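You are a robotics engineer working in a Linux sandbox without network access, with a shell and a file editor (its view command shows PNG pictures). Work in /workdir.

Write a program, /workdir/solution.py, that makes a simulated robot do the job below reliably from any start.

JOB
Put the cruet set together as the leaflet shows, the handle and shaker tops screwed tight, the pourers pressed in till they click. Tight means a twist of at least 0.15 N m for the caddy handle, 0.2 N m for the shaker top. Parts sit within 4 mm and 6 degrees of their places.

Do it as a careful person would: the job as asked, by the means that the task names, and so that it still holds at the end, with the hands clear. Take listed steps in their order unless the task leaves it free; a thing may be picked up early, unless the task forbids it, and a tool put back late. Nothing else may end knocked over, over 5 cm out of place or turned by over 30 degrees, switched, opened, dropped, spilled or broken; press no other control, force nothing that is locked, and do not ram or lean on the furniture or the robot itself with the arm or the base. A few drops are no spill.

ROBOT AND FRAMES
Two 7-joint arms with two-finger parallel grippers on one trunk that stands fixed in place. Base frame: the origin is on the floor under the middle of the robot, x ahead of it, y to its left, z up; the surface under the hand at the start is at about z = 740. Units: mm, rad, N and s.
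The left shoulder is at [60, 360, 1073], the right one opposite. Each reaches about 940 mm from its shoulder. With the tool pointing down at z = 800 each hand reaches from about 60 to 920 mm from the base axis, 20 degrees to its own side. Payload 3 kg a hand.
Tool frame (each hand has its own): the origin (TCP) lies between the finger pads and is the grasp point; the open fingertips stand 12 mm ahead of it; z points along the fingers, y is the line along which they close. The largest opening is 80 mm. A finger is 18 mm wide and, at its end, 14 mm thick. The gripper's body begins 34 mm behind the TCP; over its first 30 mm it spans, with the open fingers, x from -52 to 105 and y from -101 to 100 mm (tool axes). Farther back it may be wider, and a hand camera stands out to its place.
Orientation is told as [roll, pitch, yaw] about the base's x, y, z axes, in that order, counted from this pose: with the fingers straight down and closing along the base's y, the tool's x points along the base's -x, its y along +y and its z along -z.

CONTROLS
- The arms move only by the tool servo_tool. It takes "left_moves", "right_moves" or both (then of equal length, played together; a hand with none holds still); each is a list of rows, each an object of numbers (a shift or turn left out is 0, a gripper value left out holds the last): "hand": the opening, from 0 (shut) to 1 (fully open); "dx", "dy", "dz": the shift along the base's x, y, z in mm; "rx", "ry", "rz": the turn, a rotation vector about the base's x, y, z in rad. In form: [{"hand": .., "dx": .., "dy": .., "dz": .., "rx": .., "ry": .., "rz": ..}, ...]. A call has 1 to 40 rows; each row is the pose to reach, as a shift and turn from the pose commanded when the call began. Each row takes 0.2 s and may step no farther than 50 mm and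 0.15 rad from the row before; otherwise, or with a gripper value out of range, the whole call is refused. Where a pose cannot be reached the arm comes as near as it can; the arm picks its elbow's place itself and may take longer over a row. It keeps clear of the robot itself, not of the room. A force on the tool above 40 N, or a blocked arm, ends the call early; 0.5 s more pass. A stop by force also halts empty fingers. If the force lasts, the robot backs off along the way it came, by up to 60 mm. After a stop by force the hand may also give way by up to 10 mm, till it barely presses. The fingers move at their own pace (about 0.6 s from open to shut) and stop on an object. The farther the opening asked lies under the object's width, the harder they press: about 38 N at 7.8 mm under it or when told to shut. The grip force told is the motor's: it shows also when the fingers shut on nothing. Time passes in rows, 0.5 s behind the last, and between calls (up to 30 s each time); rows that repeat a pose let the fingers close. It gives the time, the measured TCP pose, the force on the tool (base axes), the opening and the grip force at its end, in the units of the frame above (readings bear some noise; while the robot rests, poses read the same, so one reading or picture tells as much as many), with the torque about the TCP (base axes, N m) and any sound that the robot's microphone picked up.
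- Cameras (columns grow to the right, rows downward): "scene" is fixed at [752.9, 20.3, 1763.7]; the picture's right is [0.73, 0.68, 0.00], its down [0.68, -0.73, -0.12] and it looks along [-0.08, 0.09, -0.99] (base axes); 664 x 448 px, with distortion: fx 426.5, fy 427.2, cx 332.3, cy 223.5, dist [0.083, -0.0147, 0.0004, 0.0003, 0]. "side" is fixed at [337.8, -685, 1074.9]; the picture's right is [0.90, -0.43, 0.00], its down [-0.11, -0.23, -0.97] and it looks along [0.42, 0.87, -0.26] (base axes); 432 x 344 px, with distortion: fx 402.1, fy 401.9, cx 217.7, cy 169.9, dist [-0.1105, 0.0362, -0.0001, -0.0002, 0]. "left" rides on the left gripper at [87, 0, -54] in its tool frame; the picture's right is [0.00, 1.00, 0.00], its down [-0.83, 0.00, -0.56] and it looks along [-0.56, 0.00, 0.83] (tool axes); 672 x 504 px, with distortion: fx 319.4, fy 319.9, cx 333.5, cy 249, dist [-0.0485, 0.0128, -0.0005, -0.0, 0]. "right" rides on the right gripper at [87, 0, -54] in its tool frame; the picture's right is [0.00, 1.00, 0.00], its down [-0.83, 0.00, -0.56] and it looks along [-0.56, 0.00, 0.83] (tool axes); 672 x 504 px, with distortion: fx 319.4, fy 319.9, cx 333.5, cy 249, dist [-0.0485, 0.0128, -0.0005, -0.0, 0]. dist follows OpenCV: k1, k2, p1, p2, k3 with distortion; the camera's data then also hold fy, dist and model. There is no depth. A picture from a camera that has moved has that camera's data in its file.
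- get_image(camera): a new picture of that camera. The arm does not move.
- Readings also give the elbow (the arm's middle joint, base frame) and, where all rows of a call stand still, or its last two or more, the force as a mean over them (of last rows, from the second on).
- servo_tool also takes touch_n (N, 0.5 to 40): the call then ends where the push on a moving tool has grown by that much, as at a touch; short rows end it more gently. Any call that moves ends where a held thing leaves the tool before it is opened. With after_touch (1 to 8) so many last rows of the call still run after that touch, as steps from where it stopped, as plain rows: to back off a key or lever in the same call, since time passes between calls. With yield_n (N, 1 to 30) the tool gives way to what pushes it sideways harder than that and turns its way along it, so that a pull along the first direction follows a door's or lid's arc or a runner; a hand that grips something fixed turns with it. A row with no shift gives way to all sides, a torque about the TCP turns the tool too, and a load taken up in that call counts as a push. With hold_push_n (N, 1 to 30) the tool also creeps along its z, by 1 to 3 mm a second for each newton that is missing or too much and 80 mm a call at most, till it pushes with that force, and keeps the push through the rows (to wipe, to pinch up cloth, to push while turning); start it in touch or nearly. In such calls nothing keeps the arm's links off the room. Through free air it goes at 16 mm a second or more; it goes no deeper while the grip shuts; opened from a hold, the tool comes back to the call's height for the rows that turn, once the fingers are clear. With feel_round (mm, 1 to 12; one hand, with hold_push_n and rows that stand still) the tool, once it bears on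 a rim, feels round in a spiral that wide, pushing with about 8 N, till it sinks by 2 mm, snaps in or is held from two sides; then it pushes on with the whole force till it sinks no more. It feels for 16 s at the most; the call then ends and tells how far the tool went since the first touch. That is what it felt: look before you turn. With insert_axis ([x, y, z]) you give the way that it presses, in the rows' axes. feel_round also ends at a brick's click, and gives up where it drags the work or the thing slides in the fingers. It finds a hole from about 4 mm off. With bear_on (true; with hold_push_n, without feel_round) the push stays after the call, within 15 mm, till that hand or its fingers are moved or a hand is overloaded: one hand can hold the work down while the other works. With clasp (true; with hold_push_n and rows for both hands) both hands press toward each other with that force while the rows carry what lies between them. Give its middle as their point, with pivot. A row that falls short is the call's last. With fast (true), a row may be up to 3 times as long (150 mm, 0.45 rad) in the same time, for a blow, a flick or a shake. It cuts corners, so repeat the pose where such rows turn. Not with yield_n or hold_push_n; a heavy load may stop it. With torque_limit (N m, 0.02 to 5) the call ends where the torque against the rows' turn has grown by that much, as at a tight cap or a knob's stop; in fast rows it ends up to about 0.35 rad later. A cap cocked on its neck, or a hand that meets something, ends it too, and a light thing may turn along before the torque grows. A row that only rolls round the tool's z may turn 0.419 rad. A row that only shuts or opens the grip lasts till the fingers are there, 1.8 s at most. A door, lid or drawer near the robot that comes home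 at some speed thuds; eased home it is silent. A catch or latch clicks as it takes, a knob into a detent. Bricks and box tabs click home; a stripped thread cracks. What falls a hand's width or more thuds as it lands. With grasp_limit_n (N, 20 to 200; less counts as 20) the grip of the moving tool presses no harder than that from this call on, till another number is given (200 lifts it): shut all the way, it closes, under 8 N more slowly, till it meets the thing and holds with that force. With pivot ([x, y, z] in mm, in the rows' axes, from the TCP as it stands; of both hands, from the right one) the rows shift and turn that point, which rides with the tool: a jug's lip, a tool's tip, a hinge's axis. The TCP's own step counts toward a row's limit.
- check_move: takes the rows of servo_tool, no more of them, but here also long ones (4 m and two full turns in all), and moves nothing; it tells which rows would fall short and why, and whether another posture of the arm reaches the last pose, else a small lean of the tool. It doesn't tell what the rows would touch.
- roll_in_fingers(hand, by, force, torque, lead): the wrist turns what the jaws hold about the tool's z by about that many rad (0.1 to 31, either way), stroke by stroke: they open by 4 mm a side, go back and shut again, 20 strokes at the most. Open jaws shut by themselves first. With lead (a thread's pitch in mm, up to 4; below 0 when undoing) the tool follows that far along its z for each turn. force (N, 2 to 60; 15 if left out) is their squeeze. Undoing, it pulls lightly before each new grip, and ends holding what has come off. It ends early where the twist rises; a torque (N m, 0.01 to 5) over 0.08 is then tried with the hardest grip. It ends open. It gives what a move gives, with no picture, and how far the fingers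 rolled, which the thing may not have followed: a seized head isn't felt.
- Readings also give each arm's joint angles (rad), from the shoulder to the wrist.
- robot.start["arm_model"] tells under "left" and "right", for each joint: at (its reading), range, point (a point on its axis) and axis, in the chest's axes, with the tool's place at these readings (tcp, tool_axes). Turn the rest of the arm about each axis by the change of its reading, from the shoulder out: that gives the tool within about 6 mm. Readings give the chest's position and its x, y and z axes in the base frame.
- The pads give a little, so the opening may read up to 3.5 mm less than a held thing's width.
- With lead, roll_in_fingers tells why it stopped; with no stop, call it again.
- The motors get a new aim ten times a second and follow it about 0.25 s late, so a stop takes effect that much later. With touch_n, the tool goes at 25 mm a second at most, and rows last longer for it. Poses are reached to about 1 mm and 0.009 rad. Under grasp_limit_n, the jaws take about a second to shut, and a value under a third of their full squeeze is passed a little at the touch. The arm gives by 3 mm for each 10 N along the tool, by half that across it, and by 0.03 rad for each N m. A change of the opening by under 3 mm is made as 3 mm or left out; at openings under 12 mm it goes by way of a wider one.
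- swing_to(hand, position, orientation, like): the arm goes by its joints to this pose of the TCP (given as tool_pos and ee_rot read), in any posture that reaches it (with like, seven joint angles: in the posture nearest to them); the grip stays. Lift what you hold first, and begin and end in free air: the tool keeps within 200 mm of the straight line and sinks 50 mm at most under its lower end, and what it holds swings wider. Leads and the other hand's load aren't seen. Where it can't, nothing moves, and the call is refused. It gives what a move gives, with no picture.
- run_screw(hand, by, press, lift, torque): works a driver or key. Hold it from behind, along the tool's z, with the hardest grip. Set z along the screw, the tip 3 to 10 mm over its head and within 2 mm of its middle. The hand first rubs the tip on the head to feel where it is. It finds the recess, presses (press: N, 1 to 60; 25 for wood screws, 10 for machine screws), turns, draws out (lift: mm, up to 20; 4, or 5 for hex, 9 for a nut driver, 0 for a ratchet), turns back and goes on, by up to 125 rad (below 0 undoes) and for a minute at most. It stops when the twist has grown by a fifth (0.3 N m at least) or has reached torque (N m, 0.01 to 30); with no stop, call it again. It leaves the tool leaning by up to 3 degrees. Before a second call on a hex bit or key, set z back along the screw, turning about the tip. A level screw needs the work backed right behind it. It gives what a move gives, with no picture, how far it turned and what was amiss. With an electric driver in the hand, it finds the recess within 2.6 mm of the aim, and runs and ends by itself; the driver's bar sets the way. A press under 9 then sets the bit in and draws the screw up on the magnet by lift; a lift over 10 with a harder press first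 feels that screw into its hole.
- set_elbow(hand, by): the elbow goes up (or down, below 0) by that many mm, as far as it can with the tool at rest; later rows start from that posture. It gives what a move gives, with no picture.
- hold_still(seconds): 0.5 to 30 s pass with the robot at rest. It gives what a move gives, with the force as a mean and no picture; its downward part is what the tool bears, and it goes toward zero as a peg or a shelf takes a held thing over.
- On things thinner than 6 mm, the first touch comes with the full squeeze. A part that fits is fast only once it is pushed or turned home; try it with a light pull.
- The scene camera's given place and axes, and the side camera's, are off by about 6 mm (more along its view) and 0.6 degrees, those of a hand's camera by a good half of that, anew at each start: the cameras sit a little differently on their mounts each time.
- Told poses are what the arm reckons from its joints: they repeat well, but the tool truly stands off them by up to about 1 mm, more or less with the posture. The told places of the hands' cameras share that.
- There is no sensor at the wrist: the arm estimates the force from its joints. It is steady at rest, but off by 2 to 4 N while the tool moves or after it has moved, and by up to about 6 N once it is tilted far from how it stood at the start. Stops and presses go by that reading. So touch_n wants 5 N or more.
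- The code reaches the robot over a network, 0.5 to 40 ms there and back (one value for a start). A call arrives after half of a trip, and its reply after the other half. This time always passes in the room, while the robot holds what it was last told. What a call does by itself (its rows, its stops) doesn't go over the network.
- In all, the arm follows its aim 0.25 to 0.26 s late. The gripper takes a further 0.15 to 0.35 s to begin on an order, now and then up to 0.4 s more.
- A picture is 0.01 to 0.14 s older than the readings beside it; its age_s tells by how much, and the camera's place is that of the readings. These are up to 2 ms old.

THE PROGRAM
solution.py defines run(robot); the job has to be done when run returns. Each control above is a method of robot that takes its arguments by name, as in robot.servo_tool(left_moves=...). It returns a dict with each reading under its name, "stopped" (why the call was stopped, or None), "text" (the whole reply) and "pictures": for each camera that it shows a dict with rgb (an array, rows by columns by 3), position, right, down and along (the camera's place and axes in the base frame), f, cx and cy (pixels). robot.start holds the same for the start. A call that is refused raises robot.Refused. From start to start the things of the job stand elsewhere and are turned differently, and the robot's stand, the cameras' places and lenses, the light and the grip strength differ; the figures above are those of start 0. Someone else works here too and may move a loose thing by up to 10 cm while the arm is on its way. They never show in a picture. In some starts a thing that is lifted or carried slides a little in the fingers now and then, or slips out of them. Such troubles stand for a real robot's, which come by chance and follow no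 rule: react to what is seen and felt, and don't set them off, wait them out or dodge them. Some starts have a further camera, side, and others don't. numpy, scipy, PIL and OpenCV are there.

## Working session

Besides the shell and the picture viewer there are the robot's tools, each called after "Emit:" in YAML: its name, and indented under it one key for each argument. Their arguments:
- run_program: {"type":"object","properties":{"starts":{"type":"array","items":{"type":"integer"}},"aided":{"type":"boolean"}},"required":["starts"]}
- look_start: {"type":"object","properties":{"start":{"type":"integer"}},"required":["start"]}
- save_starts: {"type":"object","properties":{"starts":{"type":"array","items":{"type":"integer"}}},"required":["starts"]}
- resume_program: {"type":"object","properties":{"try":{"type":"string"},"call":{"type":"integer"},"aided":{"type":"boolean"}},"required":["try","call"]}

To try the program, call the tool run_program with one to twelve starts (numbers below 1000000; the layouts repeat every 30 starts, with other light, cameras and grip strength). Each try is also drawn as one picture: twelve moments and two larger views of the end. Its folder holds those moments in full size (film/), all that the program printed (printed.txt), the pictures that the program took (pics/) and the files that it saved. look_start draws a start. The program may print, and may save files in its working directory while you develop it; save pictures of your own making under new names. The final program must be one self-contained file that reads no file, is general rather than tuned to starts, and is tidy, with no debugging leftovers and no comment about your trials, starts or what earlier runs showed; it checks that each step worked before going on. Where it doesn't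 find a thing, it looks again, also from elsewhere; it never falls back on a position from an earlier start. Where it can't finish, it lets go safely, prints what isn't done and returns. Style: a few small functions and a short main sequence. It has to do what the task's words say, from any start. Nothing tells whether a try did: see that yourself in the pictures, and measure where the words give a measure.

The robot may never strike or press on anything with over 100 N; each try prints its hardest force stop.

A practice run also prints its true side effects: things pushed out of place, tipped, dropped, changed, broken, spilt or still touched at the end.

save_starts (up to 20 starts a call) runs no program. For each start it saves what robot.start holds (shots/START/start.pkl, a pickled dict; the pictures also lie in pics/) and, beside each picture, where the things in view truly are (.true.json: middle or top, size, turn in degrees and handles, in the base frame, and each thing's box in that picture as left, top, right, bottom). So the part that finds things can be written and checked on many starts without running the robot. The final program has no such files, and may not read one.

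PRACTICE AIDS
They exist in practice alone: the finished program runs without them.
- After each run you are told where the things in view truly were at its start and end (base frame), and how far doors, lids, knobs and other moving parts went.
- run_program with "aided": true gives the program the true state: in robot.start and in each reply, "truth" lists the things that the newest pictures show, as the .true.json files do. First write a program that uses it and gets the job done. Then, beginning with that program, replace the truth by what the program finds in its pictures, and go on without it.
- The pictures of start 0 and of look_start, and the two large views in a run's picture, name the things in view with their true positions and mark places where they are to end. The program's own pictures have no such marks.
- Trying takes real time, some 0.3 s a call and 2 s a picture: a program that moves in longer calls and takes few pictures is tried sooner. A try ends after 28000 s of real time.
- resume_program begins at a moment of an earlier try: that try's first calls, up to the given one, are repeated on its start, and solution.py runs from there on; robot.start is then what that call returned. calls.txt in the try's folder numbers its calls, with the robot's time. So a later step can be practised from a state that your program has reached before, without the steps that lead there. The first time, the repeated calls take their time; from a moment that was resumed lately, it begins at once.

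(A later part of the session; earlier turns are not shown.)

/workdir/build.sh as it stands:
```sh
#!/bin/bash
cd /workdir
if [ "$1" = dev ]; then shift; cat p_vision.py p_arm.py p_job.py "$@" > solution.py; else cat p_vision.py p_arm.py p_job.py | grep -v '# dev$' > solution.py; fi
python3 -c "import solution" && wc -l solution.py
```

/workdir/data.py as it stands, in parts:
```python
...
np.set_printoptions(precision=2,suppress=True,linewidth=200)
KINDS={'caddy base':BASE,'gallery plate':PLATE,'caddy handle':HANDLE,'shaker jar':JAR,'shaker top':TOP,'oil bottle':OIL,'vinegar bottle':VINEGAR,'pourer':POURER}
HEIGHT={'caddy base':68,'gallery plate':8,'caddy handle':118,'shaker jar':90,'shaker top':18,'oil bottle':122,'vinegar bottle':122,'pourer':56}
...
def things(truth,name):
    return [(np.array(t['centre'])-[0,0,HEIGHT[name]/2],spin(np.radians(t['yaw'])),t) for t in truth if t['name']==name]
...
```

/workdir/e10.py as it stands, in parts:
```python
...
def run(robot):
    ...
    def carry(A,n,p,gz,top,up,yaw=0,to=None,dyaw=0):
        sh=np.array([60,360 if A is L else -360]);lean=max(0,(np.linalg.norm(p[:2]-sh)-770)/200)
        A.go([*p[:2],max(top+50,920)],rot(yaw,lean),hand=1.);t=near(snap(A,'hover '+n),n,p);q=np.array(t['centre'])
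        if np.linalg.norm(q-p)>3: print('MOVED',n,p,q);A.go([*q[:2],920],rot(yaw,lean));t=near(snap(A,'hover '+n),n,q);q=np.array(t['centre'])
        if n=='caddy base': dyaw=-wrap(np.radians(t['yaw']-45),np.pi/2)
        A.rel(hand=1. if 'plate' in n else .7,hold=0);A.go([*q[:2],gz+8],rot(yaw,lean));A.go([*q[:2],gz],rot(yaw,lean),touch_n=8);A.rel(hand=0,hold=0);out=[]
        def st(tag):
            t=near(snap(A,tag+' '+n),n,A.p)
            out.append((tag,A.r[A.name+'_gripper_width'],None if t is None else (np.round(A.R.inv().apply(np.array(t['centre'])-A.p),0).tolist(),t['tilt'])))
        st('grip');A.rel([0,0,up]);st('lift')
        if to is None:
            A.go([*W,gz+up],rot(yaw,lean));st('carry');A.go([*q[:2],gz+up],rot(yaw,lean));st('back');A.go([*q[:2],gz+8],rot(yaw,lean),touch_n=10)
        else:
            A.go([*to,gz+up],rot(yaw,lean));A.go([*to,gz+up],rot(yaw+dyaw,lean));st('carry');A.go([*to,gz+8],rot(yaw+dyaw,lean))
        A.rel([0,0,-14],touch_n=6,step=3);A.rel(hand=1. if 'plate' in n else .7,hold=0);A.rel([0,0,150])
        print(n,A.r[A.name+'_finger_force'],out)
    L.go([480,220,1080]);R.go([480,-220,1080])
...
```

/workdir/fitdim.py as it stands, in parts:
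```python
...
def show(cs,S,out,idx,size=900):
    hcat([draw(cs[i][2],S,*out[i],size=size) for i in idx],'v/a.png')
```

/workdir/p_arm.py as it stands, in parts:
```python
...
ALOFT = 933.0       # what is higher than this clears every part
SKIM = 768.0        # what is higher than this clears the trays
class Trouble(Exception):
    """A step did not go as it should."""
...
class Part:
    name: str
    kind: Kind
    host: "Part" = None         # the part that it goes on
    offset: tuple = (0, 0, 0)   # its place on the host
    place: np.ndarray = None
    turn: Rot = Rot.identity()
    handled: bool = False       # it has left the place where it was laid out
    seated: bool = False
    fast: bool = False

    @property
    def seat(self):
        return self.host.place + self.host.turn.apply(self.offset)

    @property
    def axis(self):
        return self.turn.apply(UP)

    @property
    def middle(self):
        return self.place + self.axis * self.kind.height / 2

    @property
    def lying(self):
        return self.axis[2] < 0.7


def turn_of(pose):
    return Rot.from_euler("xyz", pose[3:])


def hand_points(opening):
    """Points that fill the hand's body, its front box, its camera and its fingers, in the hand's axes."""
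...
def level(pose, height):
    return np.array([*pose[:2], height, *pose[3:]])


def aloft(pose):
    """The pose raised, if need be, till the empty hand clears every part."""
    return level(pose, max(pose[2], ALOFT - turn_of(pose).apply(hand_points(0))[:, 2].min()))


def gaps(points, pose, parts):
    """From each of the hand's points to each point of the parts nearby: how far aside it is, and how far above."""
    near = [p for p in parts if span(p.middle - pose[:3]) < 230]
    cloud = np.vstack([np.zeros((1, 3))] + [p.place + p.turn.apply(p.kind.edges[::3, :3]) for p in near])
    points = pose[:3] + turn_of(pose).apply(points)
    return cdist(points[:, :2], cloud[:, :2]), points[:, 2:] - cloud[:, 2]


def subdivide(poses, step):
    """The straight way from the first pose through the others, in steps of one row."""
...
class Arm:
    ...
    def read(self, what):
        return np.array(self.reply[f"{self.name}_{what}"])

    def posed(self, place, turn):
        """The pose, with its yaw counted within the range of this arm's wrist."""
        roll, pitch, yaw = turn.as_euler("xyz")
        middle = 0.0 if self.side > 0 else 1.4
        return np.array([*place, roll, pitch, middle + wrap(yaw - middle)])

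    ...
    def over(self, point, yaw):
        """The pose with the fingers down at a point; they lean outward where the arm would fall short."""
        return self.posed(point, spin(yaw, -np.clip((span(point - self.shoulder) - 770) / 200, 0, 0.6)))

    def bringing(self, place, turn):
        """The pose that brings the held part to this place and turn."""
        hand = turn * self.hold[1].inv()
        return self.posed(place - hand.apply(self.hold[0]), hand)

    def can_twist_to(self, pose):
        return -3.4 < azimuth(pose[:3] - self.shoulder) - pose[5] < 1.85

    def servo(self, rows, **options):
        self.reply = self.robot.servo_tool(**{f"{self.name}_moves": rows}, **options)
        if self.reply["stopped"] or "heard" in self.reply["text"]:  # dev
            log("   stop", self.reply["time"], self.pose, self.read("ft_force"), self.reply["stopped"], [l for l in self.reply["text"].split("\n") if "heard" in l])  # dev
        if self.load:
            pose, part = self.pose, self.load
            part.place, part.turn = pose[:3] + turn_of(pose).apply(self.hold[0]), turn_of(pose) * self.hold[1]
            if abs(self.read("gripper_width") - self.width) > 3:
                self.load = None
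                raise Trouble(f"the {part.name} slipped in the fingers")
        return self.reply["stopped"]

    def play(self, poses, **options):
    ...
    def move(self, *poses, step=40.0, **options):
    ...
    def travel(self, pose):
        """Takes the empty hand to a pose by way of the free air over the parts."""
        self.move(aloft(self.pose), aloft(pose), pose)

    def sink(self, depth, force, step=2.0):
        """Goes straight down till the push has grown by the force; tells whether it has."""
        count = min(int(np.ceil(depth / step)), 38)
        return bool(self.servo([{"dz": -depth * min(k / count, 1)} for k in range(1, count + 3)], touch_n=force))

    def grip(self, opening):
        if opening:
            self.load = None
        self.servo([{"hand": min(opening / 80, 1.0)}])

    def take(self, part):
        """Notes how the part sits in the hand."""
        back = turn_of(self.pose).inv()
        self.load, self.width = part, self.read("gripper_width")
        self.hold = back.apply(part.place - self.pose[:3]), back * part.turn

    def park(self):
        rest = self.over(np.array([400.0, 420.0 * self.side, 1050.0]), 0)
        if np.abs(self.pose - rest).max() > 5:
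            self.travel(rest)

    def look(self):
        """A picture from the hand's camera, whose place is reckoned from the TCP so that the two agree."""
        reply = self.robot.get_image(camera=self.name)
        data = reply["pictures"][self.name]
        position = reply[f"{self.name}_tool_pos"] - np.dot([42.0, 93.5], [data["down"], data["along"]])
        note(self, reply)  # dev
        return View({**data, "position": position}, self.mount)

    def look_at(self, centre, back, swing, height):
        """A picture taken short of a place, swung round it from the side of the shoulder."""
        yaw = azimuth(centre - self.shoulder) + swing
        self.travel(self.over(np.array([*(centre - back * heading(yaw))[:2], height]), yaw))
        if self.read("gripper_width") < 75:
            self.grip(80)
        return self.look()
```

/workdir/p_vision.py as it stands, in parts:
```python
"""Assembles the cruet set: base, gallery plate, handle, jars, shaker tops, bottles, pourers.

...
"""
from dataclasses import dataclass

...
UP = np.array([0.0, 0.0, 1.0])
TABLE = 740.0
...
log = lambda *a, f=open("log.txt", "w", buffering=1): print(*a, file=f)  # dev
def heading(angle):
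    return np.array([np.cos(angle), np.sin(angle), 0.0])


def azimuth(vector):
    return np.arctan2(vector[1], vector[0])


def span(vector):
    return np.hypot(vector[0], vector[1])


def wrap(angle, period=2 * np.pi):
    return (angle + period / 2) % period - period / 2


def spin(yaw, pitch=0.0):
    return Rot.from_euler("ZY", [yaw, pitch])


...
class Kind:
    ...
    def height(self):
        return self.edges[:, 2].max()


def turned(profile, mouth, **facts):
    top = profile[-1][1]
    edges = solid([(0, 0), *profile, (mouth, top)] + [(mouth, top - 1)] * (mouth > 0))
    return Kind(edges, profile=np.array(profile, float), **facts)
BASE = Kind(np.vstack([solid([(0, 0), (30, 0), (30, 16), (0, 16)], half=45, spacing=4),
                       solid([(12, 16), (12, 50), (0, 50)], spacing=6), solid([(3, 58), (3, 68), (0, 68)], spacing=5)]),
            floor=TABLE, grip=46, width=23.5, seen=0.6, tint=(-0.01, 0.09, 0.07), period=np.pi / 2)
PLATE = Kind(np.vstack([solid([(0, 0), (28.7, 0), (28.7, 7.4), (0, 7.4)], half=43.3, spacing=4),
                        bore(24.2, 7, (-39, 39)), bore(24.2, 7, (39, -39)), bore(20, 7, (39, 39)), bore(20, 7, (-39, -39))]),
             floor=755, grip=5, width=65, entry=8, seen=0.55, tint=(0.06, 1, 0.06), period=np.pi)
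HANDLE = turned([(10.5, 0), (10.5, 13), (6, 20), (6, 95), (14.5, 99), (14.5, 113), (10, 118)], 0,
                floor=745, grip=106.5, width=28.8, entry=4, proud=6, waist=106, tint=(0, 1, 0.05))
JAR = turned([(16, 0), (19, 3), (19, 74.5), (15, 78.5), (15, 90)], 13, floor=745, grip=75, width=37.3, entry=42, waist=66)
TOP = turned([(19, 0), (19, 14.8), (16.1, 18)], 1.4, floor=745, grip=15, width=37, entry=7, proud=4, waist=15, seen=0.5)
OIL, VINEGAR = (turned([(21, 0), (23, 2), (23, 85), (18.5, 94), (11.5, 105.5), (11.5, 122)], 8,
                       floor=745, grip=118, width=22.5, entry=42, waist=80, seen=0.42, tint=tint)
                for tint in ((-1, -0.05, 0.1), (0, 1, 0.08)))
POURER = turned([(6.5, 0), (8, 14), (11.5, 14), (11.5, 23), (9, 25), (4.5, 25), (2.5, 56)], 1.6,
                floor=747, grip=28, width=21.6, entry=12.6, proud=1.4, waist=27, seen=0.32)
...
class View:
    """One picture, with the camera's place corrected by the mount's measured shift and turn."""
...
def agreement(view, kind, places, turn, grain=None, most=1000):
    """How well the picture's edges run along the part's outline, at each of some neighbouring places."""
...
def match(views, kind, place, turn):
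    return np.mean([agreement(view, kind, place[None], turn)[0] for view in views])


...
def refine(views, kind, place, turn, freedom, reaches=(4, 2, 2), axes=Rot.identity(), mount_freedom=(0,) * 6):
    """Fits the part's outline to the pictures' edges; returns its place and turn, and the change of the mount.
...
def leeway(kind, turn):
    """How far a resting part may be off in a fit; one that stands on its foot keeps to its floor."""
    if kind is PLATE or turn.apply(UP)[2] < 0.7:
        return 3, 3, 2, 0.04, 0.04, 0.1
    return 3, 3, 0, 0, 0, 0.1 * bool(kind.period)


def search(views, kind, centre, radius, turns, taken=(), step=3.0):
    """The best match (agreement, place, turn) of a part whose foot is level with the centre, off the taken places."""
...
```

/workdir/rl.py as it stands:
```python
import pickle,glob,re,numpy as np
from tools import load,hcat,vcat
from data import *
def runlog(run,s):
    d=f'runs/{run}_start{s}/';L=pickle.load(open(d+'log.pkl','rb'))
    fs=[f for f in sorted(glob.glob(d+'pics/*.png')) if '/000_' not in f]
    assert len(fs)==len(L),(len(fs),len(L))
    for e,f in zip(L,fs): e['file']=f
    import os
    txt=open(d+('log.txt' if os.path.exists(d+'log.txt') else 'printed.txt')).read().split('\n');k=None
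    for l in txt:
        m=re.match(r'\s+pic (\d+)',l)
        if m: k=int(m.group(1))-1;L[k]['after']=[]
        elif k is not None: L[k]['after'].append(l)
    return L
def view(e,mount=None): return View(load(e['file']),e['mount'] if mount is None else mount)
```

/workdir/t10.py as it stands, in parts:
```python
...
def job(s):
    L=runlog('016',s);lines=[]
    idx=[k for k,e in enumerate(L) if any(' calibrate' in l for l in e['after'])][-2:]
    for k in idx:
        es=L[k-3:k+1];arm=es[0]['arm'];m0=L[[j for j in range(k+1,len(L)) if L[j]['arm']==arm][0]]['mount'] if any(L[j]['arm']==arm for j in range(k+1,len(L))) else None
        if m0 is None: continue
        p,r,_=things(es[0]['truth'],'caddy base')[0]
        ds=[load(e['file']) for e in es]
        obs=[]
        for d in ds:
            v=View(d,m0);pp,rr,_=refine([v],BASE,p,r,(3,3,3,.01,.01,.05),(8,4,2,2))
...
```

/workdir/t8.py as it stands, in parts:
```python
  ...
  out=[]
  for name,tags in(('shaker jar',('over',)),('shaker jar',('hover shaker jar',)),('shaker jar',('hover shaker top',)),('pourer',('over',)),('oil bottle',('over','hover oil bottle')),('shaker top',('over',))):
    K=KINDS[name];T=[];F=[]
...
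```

```bash
cd /workdir && cp p_job.py p_job_partial.py && python3 - <<'EOF'
s = open('p_arm.py').read()
s = s.replace('''    seated: bool = False
    fast: bool = False
''', '''    seated: bool = False
    wound: float = 0.0          # how far it has been turned on its thread
    fast: bool = False
''')
s = s.replace('''            if abs(self.read("gripper_width") - self.width) > 3:
                self.load = None
                raise Trouble(f"the {part.name} slipped in the fingers")
''', '''            if abs(self.read("gripper_width") - self.width) > 3:
                part.place = part.place - 15 * UP
                self.take(part if self.read("gripper_width") > 3 else None)
                raise Trouble(f"the {part.name} slipped in the fingers")
''')
s = s.replace('''        back = turn_of(self.pose).inv()
        self.load, self.width = part, self.read("gripper_width")
        self.hold = back.apply(part.place - self.pose[:3]), back * part.turn
''', '''        back = turn_of(self.pose).inv()
        self.load, self.width = part, self.read("gripper_width")
        self.hold = part and (back.apply(part.place - self.pose[:3]), back * part.turn)
''')
s = s.replace('''def aloft(pose):
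    """The pose raised, if need be, till the empty hand clears every part."""
    return level(pose, max(pose[2], ALOFT - turn_of(pose).apply(hand_points(0))[:, 2].min()))
''', '''def lowest(pose, points=hand_points(0)):
    return pose[2] + turn_of(pose).apply(points)[:, 2].min()


def aloft(pose):
    """The pose raised, if need be, till the empty hand clears every part."""
    return level(pose, pose[2] + max(ALOFT - lowest(pose), 0))
''')
open('p_arm.py', 'w').write(s)
s = open('p_vision.py').read()
s = s.replace('''        return self.edges[:, 2].max()
''', '''        return self.edges[:, 2].max()

    @property
    def girth(self):
        return span(self.edges.T).max()
''')
open('p_vision.py', 'w').write(s)
EOF
cat > p_job.py <<'EOF'


# ---------------------------------------------------------------- finding

STILL_THERE = 0.22      # the agreement from which a part counts as being where it is expected
FAR_STATIONS = [(200, 0, 1080), (170, -0.7, 980), (170, 0.7, 980)]
NEAR_STATIONS = [(0, 0, 950), (0, 0, 830), (0, -1.5, 860), (0, 1.5, 860)]


def standing(kind):
    return [spin(yaw) for yaw in np.arange(-kind.period / 2, kind.period / 2, 0.14)] or [spin(0)]


def calibrate(arm, base, stations, radius):
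    """Finds the base, and from pictures of it from several sides, how the hand's camera truly sits."""
    for first in range(3):
        views = [arm.look_at(base.place, *stations[first])]
        score, place, turn = search(views, BASE, level(base.place, TABLE), radius, standing(BASE))
        if score < BASE.seen:
            continue
        base.place = place
        views += [arm.look_at(place, *station) for k, station in enumerate(stations) if k != first]
        place, turn, change = refine(views, BASE, place, turn, (10, 10, 0, 0, 0, 0.1), (16, 12, 8, 4, 2, 2, 2),
                                     mount_freedom=(5, 5, 5, 0.01, 0.01, 0.01))
        scores = [match([View(view.data, arm.mount + change)], BASE, place, turn) for view in views]
        log(" calibrate", arm.name, place, np.array(scores), (arm.mount + change) * [1, 1, 1, 57, 57, 57])  # dev
        if min(scores) > BASE.seen:
            base.place, base.turn, arm.mount = place, turn, arm.mount + change
            return
    raise Trouble("the base is not to be seen")


def postures(part, parts):
    """The heights of the foot and the turns in which the part may be found."""
    kind = part.kind
    if not part.handled or kind is BASE:
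        return [(kind.floor, standing(kind))]
    on_plate = [TABLE + 58] * parts[1].seated
    lying = [spin(yaw, np.pi / 2) for yaw in np.arange(0, 2 * np.pi, 0.1)]
    return ([(floor, standing(kind)) for floor in {kind.floor, TABLE, TABLE + 5, TABLE + 16, *on_plate}] +
            [(floor + kind.girth, lying) for floor in (TABLE + 2, *on_plate) if kind.waist])


def sighted(views, part, centre, radius, options, others):
    """Searches the pictures for the part in these postures, away from the others; tells whether it was found."""
    taken = [p.middle for p in others if not p.kind.period]
    score, place, turn = max((search(views, part.kind, level(centre, floor), radius, turns, taken)
                              for floor, turns in options), key=lambda found: found[0])
    log(" sighted", part.name, radius, round(score, 2), place, turn.apply(UP))  # dev
    if score > part.kind.seen:
        part.place, part.turn = place, turn
    return score > part.kind.seen


def locate(arm, wanted, centre, radius, parts):
    """Finds the wanted parts round a centre, looking again from other sides and from farther off if need be.

    The loose parts beside them are checked as well, so that none is taken for another. Clear glass comes last.
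    """
    for scope, swing in ((radius, 0), (radius, 0.6), (radius + 100, -0.5), (320, 0)):
        views = [arm.look_at(centre, scope / 2, swing + side, min(850 + 0.8 * scope, 1090)) for side in (-0.4, 0.4)]
        known = [p for p in parts if p.place is not None and not (p in wanted and p.handled)]
        missing = [p for p in wanted if p not in known]
        missing += [p for p in known if not p.seated and span(p.middle - centre) < 120
                    and not sighted(views, p, p.middle, 6, [(p.place[2], [p.turn])], [])]
        for part in sorted(missing, key=lambda p: (p.kind is JAR, p in wanted)):
            area = (centre, scope) if part in wanted else (part.middle, 110)
            others = [p for p in parts if p.place is not None and p not in missing]
            if sighted(views, part, *area, postures(part, parts), others):
                missing.remove(part)
        wanted = [p for p in wanted if p in missing]
        if not wanted:
            return
    raise Trouble(f"the {wanted[0].name} is not to be seen")


def measure(views, part, freedom, reaches=(8, 4, 2, 2), axes=Rot.identity()):
    """Sharpens the part's place by the pictures; the newest of them must show it there."""
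    place, turn, _ = refine(views, part.kind, part.place, part.turn, freedom, reaches, axes)
    score = match(views[-1:], part.kind, place, turn)
    log("   measure", part.name, round(score, 2), place, place - part.place, np.degrees((turn * part.turn.inv()).as_rotvec()))  # dev
    if score < STILL_THERE:
        raise Trouble(f"the {part.name} is not where it was")
    part.place, part.turn = place, turn


def measure_load(arm):
    """Sees how the held part sits in the fingers now, for it may have slid down in them."""
    part, view = arm.load, arm.look()
    places = part.place + np.outer(np.arange(-10, 6, 0.25), UP)
    part.place = places[agreement(view, part.kind, places, part.turn).argmax()]
    freedom = (0.4, 0.4, 1, 0.01, 0.01, 0.02 * bool(part.kind.period))
    measure([view], part, freedom, (6, 3, 2, 2))
    log("   slid", part.place - places[40])  # dev
    arm.take(part)


def find_caddy(arm, base, plate):
    """Measures the caddy's place and turn, by the plate once that is on; returns the pictures that show it."""
    frames = [(PLATE, 50)] * plate.handled + [(BASE, 0)] * (not plate.seated)
    for height, yaws in ((965, (-0.8, 0.8)), (1000, (-0.4, 1.2)), (1050, (0, 1.5))):
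        views = [arm.look_at(base.place, height - 965, yaw - azimuth(base.place - arm.shoulder), height) for yaw in yaws]
        turns, found = [spin(yaw) * base.turn for yaw in np.arange(-5, 6) * 0.14], []
        for radius in (10, 160):
            found += [search(views, kind, level(base.place, TABLE + rise), radius, turns) for kind, rise in frames]
            score, place, turn = max(found, key=lambda f: f[0])
            if score > PLATE.seen:
                break
        log(" caddy", round(score, 2), place, np.degrees(turn.as_rotvec()))  # dev
        if score > 0.3:
            moved = span(place - base.place)
            base.place, base.turn = level(place, TABLE), spin(turn.as_euler("xyz")[2])
            if moved < 25:
                return views
    raise Trouble("the caddy is not to be seen")


def inspect(arm, part, parts):
    """Measures the caddy, and sees whether the part and the one that it goes on sit in their places."""
    base, plate = parts[:2]
    views = find_caddy(arm, base, plate)
    for p in parts[1:]:
        if p.seated:
            p.place, p.turn = p.seat + p.kind.proud * (not p.fast) * UP, base.turn
        if p in (part, part.host) and p.handled and not (p is plate and p.fast):
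            start = p.seat + p.kind.proud * (not p.fast) * UP
            freedom = (1.5, 1.5, 2 * (p.kind.entry < 40), 0.02, 0.02, 0.03 * bool(p.kind.period))
            place, turn, _ = refine(views, p.kind, start, base.turn, freedom, (6, 3, 2, 2))
            score, off = match(views, p.kind, place, turn), place - p.seat
            p.seated = p.host.seated and score > STILL_THERE and span(off) < 3 and -2 < off[2] < 2 + p.kind.proud
            p.fast &= p.seated and off[2] < 2
            log("   seat", p.name, round(score, 2), off, np.degrees(turn.as_rotvec()), p.seated, p.fast)  # dev
            if p.seated:
                p.place, p.turn = place, base.turn


# ---------------------------------------------------------------- handling

def fan(yaw):
    """Yaws all round, the nearest to this one first."""
    return yaw + np.array(sorted(np.arange(-15, 16) * 0.2, key=abs))


def clearest(arm, poses, opening, parts):
    """The first of the poses that leaves the hand room among the parts, or else the one that leaves the most."""
    poses = [pose for pose in poses if arm.can_twist_to(pose)]
    points = hand_points(opening)
    return max(poses, key=lambda pose: min(np.maximum(*gaps(points, pose, parts)).min(), 9))


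def grasp(arm, part, poses, parts):
    """Comes down to the clearest of the poses, following the part by eye on the way, and shuts the fingers on it."""
    kind, views = part.kind, []
    width = 2 * kind.girth - 1 if part.lying else kind.width
    pose = clearest(arm, poses, width + 22, [p for p in parts if p is not part])
    offset = pose[:3] - part.place
    arm.travel(aloft(pose))
    arm.grip(width + 22)
    above = 28 + (kind.girth if part.lying else kind.height - offset[2])
    for height in (max(arm.pose[2] - pose[2], above), above, 0):
        arm.move(np.array([*(part.place + offset + height * UP), *pose[3:]]), touch_n=8)
        views.append(arm.look())
        measure(views, part, leeway(kind, part.turn))
    if np.linalg.norm(part.place + offset - arm.pose[:3]) > 1:
        arm.move(np.array([*(part.place + offset), *pose[3:]]), touch_n=8)
    arm.grip(0)
    log(" grasp", part.name, arm.reply["time"], arm.pose, arm.read("gripper_width"), arm.read("finger_force"))  # dev
    part.handled, part.seated = True, False
    if abs(arm.read("gripper_width") - width) > 3:
        raise Trouble(f"the fingers missed the {part.name}")
    across = turn_of(arm.pose).apply([0, 1, 0])
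    part.place = part.place + across * ((arm.pose[:3] - part.place - offset) @ across)
    if not kind.period and not part.lying:
        part.turn = spin(pose[5])
    arm.take(part)


def pick(arm, part, parts, yaws=fan(0)):
    """Takes a part from above: the plate through its two big holes, a lying part round its waist."""
    kind = part.kind
    point = part.place + part.axis * (kind.waist if part.lying else kind.grip)
    floor = point[2] - kind.girth if part.lying else min(part.place[2], TABLE + 5)
    point[2] = max(point[2], floor + 13.5)
    if kind is PLATE:
        poses = [arm.posed(point, part.turn * spin(yaw)) for yaw in (np.pi / 4, -3 * np.pi / 4)]
    else:
        poses = [arm.over(point, yaw) for yaw in (azimuth(part.axis) + np.array([0, np.pi]) if part.lying else yaws)]
    grasp(arm, part, poses, parts)


def carry(arm, places, turn, parts):
    """Carries the held part over these places in short, careful steps, no higher than the things on the way call for."""
    part = arm.load
    points = np.vstack([hand_points(arm.width), arm.hold[0] + arm.hold[1].apply(part.kind.edges[::3, :3])])
    others = [p for p in parts if p is not part]

    def clearing(pose):
        aside, above = gaps(points, pose, others)
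        return pose[2] + max(SKIM - lowest(pose, points), 7 - above[aside < 10].min(initial=np.inf))

    way = [level(pose, 0) for pose in (arm.pose, *(arm.bringing(place, turn) for place in places))]
    way = way[:1] + subdivide(way, 12)
    heights = [clearing(pose) for pose in way]
    log(" carry", part.name, arm.reply["time"], np.round(heights[::2]).astype(int), way[-1])  # dev
    for k in range(0, len(way), 2):
        height = max(heights[k:k + 3])
        if not -15 < height - arm.pose[2] < 2:
            arm.move(level(arm.pose, height))
        height = max(height, arm.pose[2])
        if k + 1 < len(way) and arm.play([level(pose, height) for pose in way[k + 1:k + 3]], touch_n=10):
            raise Trouble(f"the {part.name} met something on the way")


def set_down(arm, place, turn, entry=0.0):
    """Lines the held part up just over the rim of its place and lowers it till it rests there."""
    part, play = arm.load, 2.5 + entry / 10
    for shift in (0 * UP, 0 * UP, *(0.8 * heading(angle) for angle in (0, 2.1, 4.2))):
        start = place + shift + (entry + 3) * UP
        arm.move(level(arm.pose, max(arm.pose[2], arm.bringing(start, turn)[2])))
        measure_load(arm)
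        for share in (1, 1 / 2, 1 / 3):
            arm.move(arm.pose + share * (arm.bringing(start, turn) - arm.pose), touch_n=8)
        touched = arm.sink(entry + 7 + play, 8)
        log(" set_down", part.name, arm.reply["time"], touched, part.place - place)  # dev
        if touched and abs(part.place[2] - place[2]) < play:
            return
    raise Trouble(f"the {part.name} does not go into its place")


def let_go(arm):
    """Opens the fingers a little, and takes the hand straight up."""
    arm.grip(arm.read("gripper_width") + 16)
    arm.move(aloft(arm.pose))


def put_down(arm):
    """Lowers the held part till it touches, and lets go of it."""
    arm.load = None
    arm.sink(lowest(arm.pose) - TABLE, 6)
    let_go(arm)


def put_aside(arm, turn, parts):
    """Puts the held part down on the arm's spare spot."""
    carry(arm, [arm.spare - turn.apply(arm.load.kind.height / 2 * UP)], turn, parts)
    put_down(arm)


def stand_up(arm, part, parts):
    """Lays a fallen part where there is room, and takes it there at a slant so that the hand can turn it upright.

    A tall part is then stood on the table and taken from above; a short one stays in the slanted hand.
    """
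    yaw = azimuth(arm.spare - arm.shoulder) + np.pi / 2
    pick(arm, part, parts)
    put_aside(arm, spin(yaw - azimuth(part.axis)) * part.turn, parts)
    locate(arm, [part], arm.spare, 70, parts)
    if part.lying:
        point = part.place + part.axis * part.kind.waist + 5 * UP
        grasp(arm, part, [arm.posed(point, spin(azimuth(part.axis), 0.7))], parts)
        if part.kind.waist > 55:
            put_aside(arm, spin(yaw), parts)
            locate(arm, [part], arm.spare, 70, parts)
    if not arm.load and part.lying:
        raise Trouble(f"the {part.name} does not stand")


def recover(arm, parts):
    """Puts aside what the hand still holds, or else down where it is, and frees the hand."""
    for way_out in (lambda: put_aside(arm, arm.load.turn, parts), lambda: put_down(arm), lambda: let_go(arm)):
        with suppress(Trouble, arm.robot.Refused):
            return way_out() if arm.load else let_go(arm)


# ---------------------------------------------------------------- fastening

def regrip(arm, part, yaw):
    """Opens the fingers round a seated part, turns the hand to the yaw and takes the part anew."""
    height = part.seat[2] + part.kind.grip + 1.5
    arm.grip(part.kind.width + 12)
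    arm.move(arm.over(level(part.place, height), yaw))
    measure([arm.look()], part, (1, 1, 2, 0, 0, 0))
    pose = arm.over(level(part.place, height), yaw)
    if span(pose - arm.pose) > 0.7:
        arm.move(pose)
    arm.grip(0)
    if abs(arm.read("gripper_width") - part.kind.width) > 3:
        raise Trouble(f"the fingers missed the {part.name}")


def stroke(arm, part, arc, push, torque):
    """Pushes on the held part and turns it clockwise; returns the angle turned and whether the torque stopped it."""
    before = arm.pose[5]
    if push > 15:
        arm.servo([{"dz": -0.08 * push * k} for k in (1, 2, 3)])
    rows = [{"rz": -float(angle)} for angle in [0] * 4 + list(np.linspace(0, arc, int(arc / 0.14) + 2)[1:])]
    stopped = arm.servo(rows, hold_push_n=push, torque_limit=torque)
    log("   stroke", arm.reply["time"], push, round(before - arm.pose[5], 2), torque, arm.pose, arm.read("ft_force"), arm.read("moment"))  # dev
    angle, pressed = before - arm.pose[5], arm.read("ft_force")[2]
    if pressed > 4:
        arm.servo([{"dz": 0.35 * float(pressed)}])
    part.place = level(arm.pose[:3], part.place[2])
    return angle, "torque" in (stopped or "")


def screw(arm, part, yaw, arc, thread, firm):
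    """Runs the held part down its thread, then tightens it under a firm push till the torque has stopped it twice.

    A stop eases the twist again, so the last strokes go on till the fingers or the jar slip.
    """
    arm.load, stops, pulled_up = None, 0, 0.0
    while part.wound < thread:
        part.wound += max(stroke(arm, part, arc, 9, 0.35)[0], 0.4)
        regrip(arm, part, yaw)
    for _ in range(14):
        angle, stopped = stroke(arm, part, 0.5, firm, 0.3 if stops < 2 else 0.9)
        pulled_up += angle * (stops >= 2)
        stops += stopped
        if pulled_up > 0.85:
            return
        regrip(arm, part, yaw)
    raise Trouble(f"the {part.name} does not come tight")


def press(arm, part):
    """Presses the held part home till it clicks; if the fingers slide, their tips press on its shoulder."""
    arm.load = None
    for force, on_shoulder in ((22, False), (30, False), (30, True), (39, True)):
        if "snap" in arm.reply["text"]:
            return
        if on_shoulder:
            arm.grip(part.kind.width + 12)
            arm.move(level(arm.pose, part.seat[2] + 42))
            arm.grip(12)
        arm.sink(force * 0.5 + 6, force, step=0.8)
    if "snap" not in arm.reply["text"]:
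        raise Trouble(f"the {part.name} does not click")


# ---------------------------------------------------------------- the job

def list_parts():
    """The parts in the leaflet's order."""
    base = Part("base", BASE)
    plate = Part("gallery plate", PLATE, base, (0, 0, 50))
    handle = Part("handle", HANDLE, plate, (0, 0, 8))
    jars = [Part(f"{name} jar", JAR, plate, (39 * s, 39 * s, -34)) for name, s in (("first", 1), ("second", -1))]
    tops = [Part(f"top of the {jar.name}", TOP, jar, (0, 0, 79)) for jar in jars]
    bottles = [Part("oil bottle", OIL, plate, (-39, 39, -34)), Part("vinegar bottle", VINEGAR, plate, (39, -39, -34))]
    pourers = [Part(f"pourer of the {bottle.name}", POURER, bottle, (0, 0, 108)) for bottle in bottles]
    return [base, plate, handle, *jars, *tops, *bottles, *pourers]


def survey(left, right, parts):
    """Finds every part; returns the free spot in front of the lane between the trays."""
    base, plate, handle = parts[:3]
    jars, tops, bottles, pourers = (parts[k:k + 2] for k in (3, 5, 7, 9))
    base.place = np.array([670.0, 50.0, TABLE])
    for arm, other in ((right, left), (left, right)):
        other.park()
        calibrate(arm, base, FAR_STATIONS, 300)
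    locate(left, [plate, handle], np.array([700.0, 300.0, TABLE]), 300, parts)
    locate(left, pourers, plate.place + (60, 0, 0), 130, parts)
    left.park()
    locate(right, tops + bottles, np.array([700.0, -220.0, TABLE]), 300, parts)
    locate(right, jars, np.mean([p.place for p in tops + bottles], axis=0), 130, parts)
    for pair in (jars, tops, pourers):
        pair[0].place, pair[1].place = sorted((p.place for p in pair), key=lambda place: abs(place[1] - base.place[1]))
    spot = np.array([min(p.place[0] for p in tops) - 180, (tops[0].place[1] + plate.place[1] - 25) / 2, TABLE])
    for arm in (left, right):
        arm.spare = spot + (-10, 230 * arm.side, 0)
    return spot


def place_base(left, right, parts, spot):
    """Sets the base down on the free spot with a corner to the front, and calibrates both cameras on it."""
    base = parts[0]
    arm, other = sorted((left, right), key=lambda a: span(base.place - a.shoulder))
    other.park()
    locate(arm, [base], base.place, 130, parts)
    if span(base.place - spot) > 15:
        pick(arm, base, parts)
        turn = spin(wrap(np.pi / 4 - base.turn.as_rotvec()[2], np.pi / 2)) * base.turn
        carry(arm, [spot + 40 * heading(0), spot], turn, parts)
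        set_down(arm, spot, turn)
        let_go(arm)
    calibrate(arm, base, NEAR_STATIONS, 130)
    arm.park()
    calibrate(other, base, NEAR_STATIONS, 130)
    base.turn = spin(wrap(base.turn.as_rotvec()[2] + np.pi / 4, np.pi / 2) - np.pi / 4)
    base.seated = base.fast = True


def working_yaws(arm, part, centre):
    """The yaws in which the hand may hold a part on its seat; for a part that is turned, where each stroke begins."""
    if part.kind is HANDLE:
        return [1.5]
    return [azimuth(part.seat - centre) + 0.55] if part.kind in (JAR, TOP) else fan(0)


def bring(arm, part, parts):
    """Fetches the part and sets it on its seat, coming round the caddy from the side; the hand still holds it."""
    base, kind = parts[0], part.kind
    locate(arm, [part], part.middle, 130, parts)
    if part.lying:
        stand_up(arm, part, parts)
    if not arm.load:
        pick(arm, part, parts)
    rest, part.wound = part.seat + kind.proud * UP, 0.0
    if kind is PLATE:
        yaws = base.turn.as_rotvec()[2] + np.array([0, np.pi])
    else:
        yaws = fan(azimuth(rest - arm.shoulder)) if part.lying else working_yaws(arm, part, base.place)
    poses = [arm.bringing(rest, spin(yaw)) for yaw in yaws]
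    turn = turn_of(clearest(arm, poses, kind.width + 16, [p for p in parts if p not in (part, part.host)])) * arm.hold[1]
    side = azimuth(part.place - base.place)
    if span(rest - base.place) > 20:
        outward = azimuth(rest - base.place)
        side = outward + np.clip(wrap(side - outward), -1, 1)
    carry(arm, [base.place + (200 if kind is PLATE else 130) * heading(side), rest], turn, parts)
    set_down(arm, rest, turn, kind.entry)


def fit(left, right, part, parts):
    """Brings the part to its seat if it is not there, fastens it, and sees that it sits."""
    kind = part.kind
    arm, other = (left, right) if kind in (PLATE, HANDLE, POURER) else (right, left)
    other.park()
    log("=====", part.name, arm.reply["time"])  # dev
    inspect(arm, part, parts)
    if not part.host.fast:
        raise Trouble(f"the {part.host.name} has left its place")
    if not part.seated:
        bring(arm, part, parts)
    yaws = working_yaws(arm, part, parts[0].place)
    if kind.proud and (not arm.load or abs(arm.pose[4]) > 0.6):
        let_go(arm)
        pick(arm, part, parts, yaws)
    if kind is HANDLE:
        screw(arm, part, yaws[0], arc=3.0, thread=6.1 * 2 * np.pi, firm=12)
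    elif kind is TOP:
        screw(arm, part, yaws[0], arc=1.1, thread=1.5 * 2 * np.pi, firm=25)
    elif kind is POURER:
        press(arm, part)
    let_go(arm)
    part.fast = True
    inspect(arm, part, parts)
    if not part.fast:
        raise Trouble(f"the {part.name} does not sit in its place")


def run(robot):
    left, right = Arm(robot, "left"), Arm(robot, "right")
    parts, spot, troubles = list_parts(), None, 0
    while troubles < 12 and not all(part.fast for part in parts):
        part = next(part for part in parts if not part.fast)
        try:
            if spot is None:
                spot = survey(left, right, parts)
            elif part.kind is BASE:
                place_base(left, right, parts, spot)
            else:
                fit(left, right, part, parts)
        except (Trouble, robot.Refused) as trouble:
            print("Trouble:", trouble)
            log("TROUBLE", trouble)  # dev
            troubles, part.handled, part.fast = troubles + 1, True, False
            for arm in (left, right):
                recover(arm, parts)
    for arm in (left, right):
        with suppress(Trouble, robot.Refused):
            arm.park()
    undone = [part.name for part in parts if not part.fast]
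    print("Not done: " + ", ".join(undone) if undone else "The cruet set is assembled.")
EOF
sed -i 's/^from dataclasses import dataclass/from contextlib import suppress\nfrom dataclasses import dataclass/' p_vision.py
cat > hooks.py <<'EOF'


# dev hooks
import pickle
_NAMES = {BASE: 'caddy base', PLATE: 'gallery plate', HANDLE: 'caddy handle', JAR: 'shaker jar', TOP: 'shaker top', OIL: 'oil bottle', VINEGAR: 'vinegar bottle', POURER: 'pourer'}
_H = {BASE: 68, PLATE: 8, HANDLE: 118, JAR: 90, TOP: 18, OIL: 122, VINEGAR: 122, POURER: 56}
_LOG, _truth, _parts = [], [], []
def note(self, r):
    global _truth
    _truth = r.get('truth') or []
    _LOG.append(dict(arm=self.name, mount=self.mount.copy(), truth=_truth, time=r['time'], pose=self.pose, tcp=np.array(r[self.name + '_tool_pos']),
                     load=self.load and self.load.name,
                     parts=[(p.name, None if p.place is None else p.place.copy(), p.turn.as_rotvec(), p.seated, p.fast) for p in _parts]))
    pickle.dump(_LOG, open('log.pkl', 'wb'))
    log('   pic', len(_LOG), self.name, r['time'])
def _err(part):
    c = [t for t in _truth if t['name'] == _NAMES[part.kind]]
    if not c or part.place is None: return 'no truth'
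    mid = part.place + part.axis * _H[part.kind] / 2
    t = min(c, key=lambda t: np.linalg.norm(np.array(t['centre']) - mid))
    return f"err {mid - t['centre']} true {t['centre']} yaw {t.get('yaw')} tilt {t.get('tilt')}"
def _wrap(f, show):
    def g(*a, **k):
        try: return f(*a, **k)
        finally:
            for p in show(*a) if _truth else (): log('     T', p.name, _err(p))
    return g
measure = _wrap(measure, lambda views, part, *a: [part])
inspect = _wrap(inspect, lambda arm, part, parts: [part.host, part])
locate = _wrap(locate, lambda arm, wanted, *a: wanted)
_list = list_parts
def list_parts():
    _parts[:] = _list()
    return _parts
EOF
./build.sh dev hooks.py
python3 - <<'EOF'
s=open('/workdir/rl.py').read()
s=s.replace('''def view(e,mount=None): return View(load(e['file']),e['mount'] if mount is None else mount)''','''def view(e,mount=None):
    d=load(e['file']);d['position']=e.get('tcp',e['pose'][:3])-42*d['down']-93.5*d['along']
    return View(d,e['mount'] if mount is None else mount)''')
open('/workdir/rl.py','w').write(s)
EOF
cat t13.py | head -40
```

```text
972 solution.py
from rl import *
ims=[]
for s,ks in ((4,None),(5,None)):
    L=runlog('016',s)
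    ks=[k for k,e in enumerate(L) if any('measure first jar' in l or 'measure second jar' in l for l in e['after'])]
    ks=ks[1:4] if s==4 else ks[5:8]
    for k in ks:
        e=L[k];d=load(e['file']);v=View(d,e['mount'])
        p=min((t[0] for t in things(e['truth'],'shaker jar')),key=lambda p:span(p-e['pose'][:3]))
        pp,r,_=refine([v],JAR,p,spin(0),(3,3,0,0,0,0),(8,4,2))
        ims.append(draw(v,JAR,pp,r,size=520,gain=1.2))
hcat(ims[:6],'v/a.png')
```

```bash
cd /workdir && wc -l p_*.py hooks.py && cat > t14.py <<'EOF'
from rl import *
import p_vision
p_vision.log=lambda *a:0
OFF={'handle':(HANDLE,(0,0,58)),'first jar':(JAR,(39,39,16)),'second jar':(JAR,(-39,-39,16)),'top of the first jar':(TOP,(39,39,95)),'top of the second jar':(TOP,(-39,-39,95)),
'oil bottle':(OIL,(-39,39,16)),'vinegar bottle':(VINEGAR,(39,-39,16)),'pourer of the oil bottle':(POURER,(-39,39,124)),'pourer of the vinegar bottle':(POURER,(39,-39,124)),'gallery plate':(PLATE,(0,0,50))}
res={}
for s in range(8):
    L=runlog('016',s);cur=None
    for k,e in enumerate(L):
        if any(l.startswith(' caddy') for l in e['after']) and cur:
            vs=[View(load(x['file']),x['mount']) for x in L[k-1:k+1]]
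            b=things(e['truth'],'caddy base')
            if b:
                bp,br,_=b[0];br=spin(wrap(br.as_rotvec()[2]+np.pi/4,np.pi/2)-np.pi/4)
                kind,off=OFF[cur];seat=np.array([*bp[:2],740])+br.apply(off)
                nm=[n for n,kk in KINDS.items() if kk is kind][0]
                there=[t for t in things(e['truth'],nm) if np.linalg.norm(t[0]-seat)<8]
                pl,tu,_=refine(vs,kind,seat+(0 if there else kind.proud)*UP,br,(1.5,1.5,2*(kind.entry<40),.02,.02,.03*bool(kind.period)),(6,3,2,2))
                res.setdefault((nm,bool(there)),[]).append((round(match(vs,kind,pl,tu),2),round(span(pl-seat),1),round((pl-seat)[2],1)))
        for l in e['after']:
            if l.startswith('====='): cur=' '.join(l.split()[1:-1])
for k in sorted(res): print(k,[tuple(map(float,r)) for r in res[k]])
EOF
python3 t14.py
```

```text
  192 p_arm.py
  474 p_job.py
   78 p_job_partial.py
  272 p_vision.py
   34 hooks.py
 1050 total
('caddy handle', False) [(-0.01, 0.3, 6.8), (0.05, 2.2, 6.7), (0.01, 1.0, 5.6), (-0.02, 0.9, 5.0), (0.05, 2.1, 8.2), (0.05, 0.3, 8.3), (0.03, 1.1, 5.7), (0.07, 1.0, 6.6)]
('caddy handle', True) [(0.69, 2.3, 2.1), (0.73, 2.7, -0.5), (0.39, 1.6, -0.4), (0.66, 1.8, 4.5), (0.68, 1.5, 3.7), (0.65, 1.6, 0.7), (0.73, 1.7, 0.6), (0.71, 1.1, 0.6), (0.67, 0.5, 5.5), (0.7, 0.7, 5.1), (0.71, 0.7, -0.3), (0.6, 1.3, 0.2), (0.59, 1.0, 4.4), (0.61, 1.1, 2.5), (0.58, 1.5, 2.2)]
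('gallery plate', False) [(0.18, 3.1, -1.2), (0.19, 1.5, -2.7), (0.11, 0.5, -1.6), (0.13, 0.8, -1.7), (0.14, 0.4, -2.7), (0.1, 0.5, -2.6), (0.08, 0.4, -2.2), (0.14, 2.2, -0.6)]
('gallery plate', True) [(0.88, 2.8, -0.7), (0.86, 1.4, 1.3), (0.87, 2.1, 0.8), (0.88, 2.5, 0.4), (0.87, 1.2, 0.6), (0.85, 1.1, 0.3), (0.81, 1.9, 0.2), (0.83, 1.4, -0.4)]
('oil bottle', False) [(0.12, 0.6, 0.0), (0.12, 1.1, 0.0), (0.09, 0.6, 0.0), (0.12, 0.5, 0.0)]
('oil bottle', True) [(0.58, 1.0, 0.0), (0.53, 0.6, 0.0), (0.48, 1.4, 0.0), (0.55, 1.2, 0.0)]
('pourer', False) [(0.06, 1.4, 1.0), (0.03, 0.8, 2.1), (0.04, 0.5, 2.4), (0.04, 0.3, 2.2), (0.06, 0.5, 2.4), (0.08, 1.4, 3.4)]
('pourer', True) [(0.38, 1.1, -2.6), (0.44, 2.4, 2.8)]
('shaker jar', False) [(0.02, 0.8, 0.0), (0.2, 1.9, 0.0), (0.08, 0.1, 0.0), (0.08, 0.3, 0.0), (0.06, 0.5, 0.0), (0.16, 0.8, 0.0), (0.12, 1.2, 0.0), (0.13, 0.9, 0.0), (0.15, 1.0, 0.0), (0.0, 0.4, 0.0), (0.21, 1.0, 0.0), (0.01, 1.5, 0.0), (0.03, 1.3, 0.0), (0.2, 1.3, 0.0), (0.2, 1.0, 0.0), (0.06, 0.6, 0.0), (0.2, 0.4, 0.0)]
('shaker jar', True) [(0.44, 1.6, 0.0), (0.68, 1.3, 0.0), (0.43, 0.6, 0.0), (0.41, 1.5, 0.0), (0.66, 1.2, 0.0), (0.34, 1.0, 0.0), (0.34, 0.6, 0.0), (0.34, 1.2, 0.0), (0.33, 1.0, 0.0), (0.34, 1.1, 0.0), (0.34, 1.0, 0.0), (0.4, 0.3, 0.0), (0.65, 1.1, 0.0), (0.48, 0.9, 0.0), (0.72, 0.1, 0.0)]
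('shaker top', False) [(0.13, 0.9, 5.0), (0.31, 0.9, 2.9), (0.1, 0.7, 4.7), (0.38, 0.6, 2.7), (0.07, 0.2, 4.9), (0.33, 0.8, 2.3), (0.17, 1.3, 5.4), (0.41, 0.8, 2.6)]
('shaker top', True) [(0.64, 0.9, -0.1), (0.84, 1.5, 0.1), (0.61, 0.8, 0.4), (0.79, 1.6, 1.1), (0.61, 0.5, -0.1), (0.85, 1.6, 0.6), (0.68, 0.3, 0.1), (0.87, 1.3, 0.3)]
('vinegar bottle', False) [(0.22, 2.3, 0.0), (0.19, 1.1, 0.0), (0.18, 2.7, 0.0), (0.23, 1.1, 0.0)]
('vinegar bottle', True) [(0.64, 2.7, 0.0), (0.56, 1.7, 0.0), (0.55, 1.7, 0.0), (0.55, 1.5, 0.0), (0.55, 2.0, 0.0), (0.62, 1.2, 0.0), (0.62, 2.1, 0.0), (0.62, 1.1, 0.0), (0.62, 1.2, 0.0), (0.63, 1.1, 0.0)]
```

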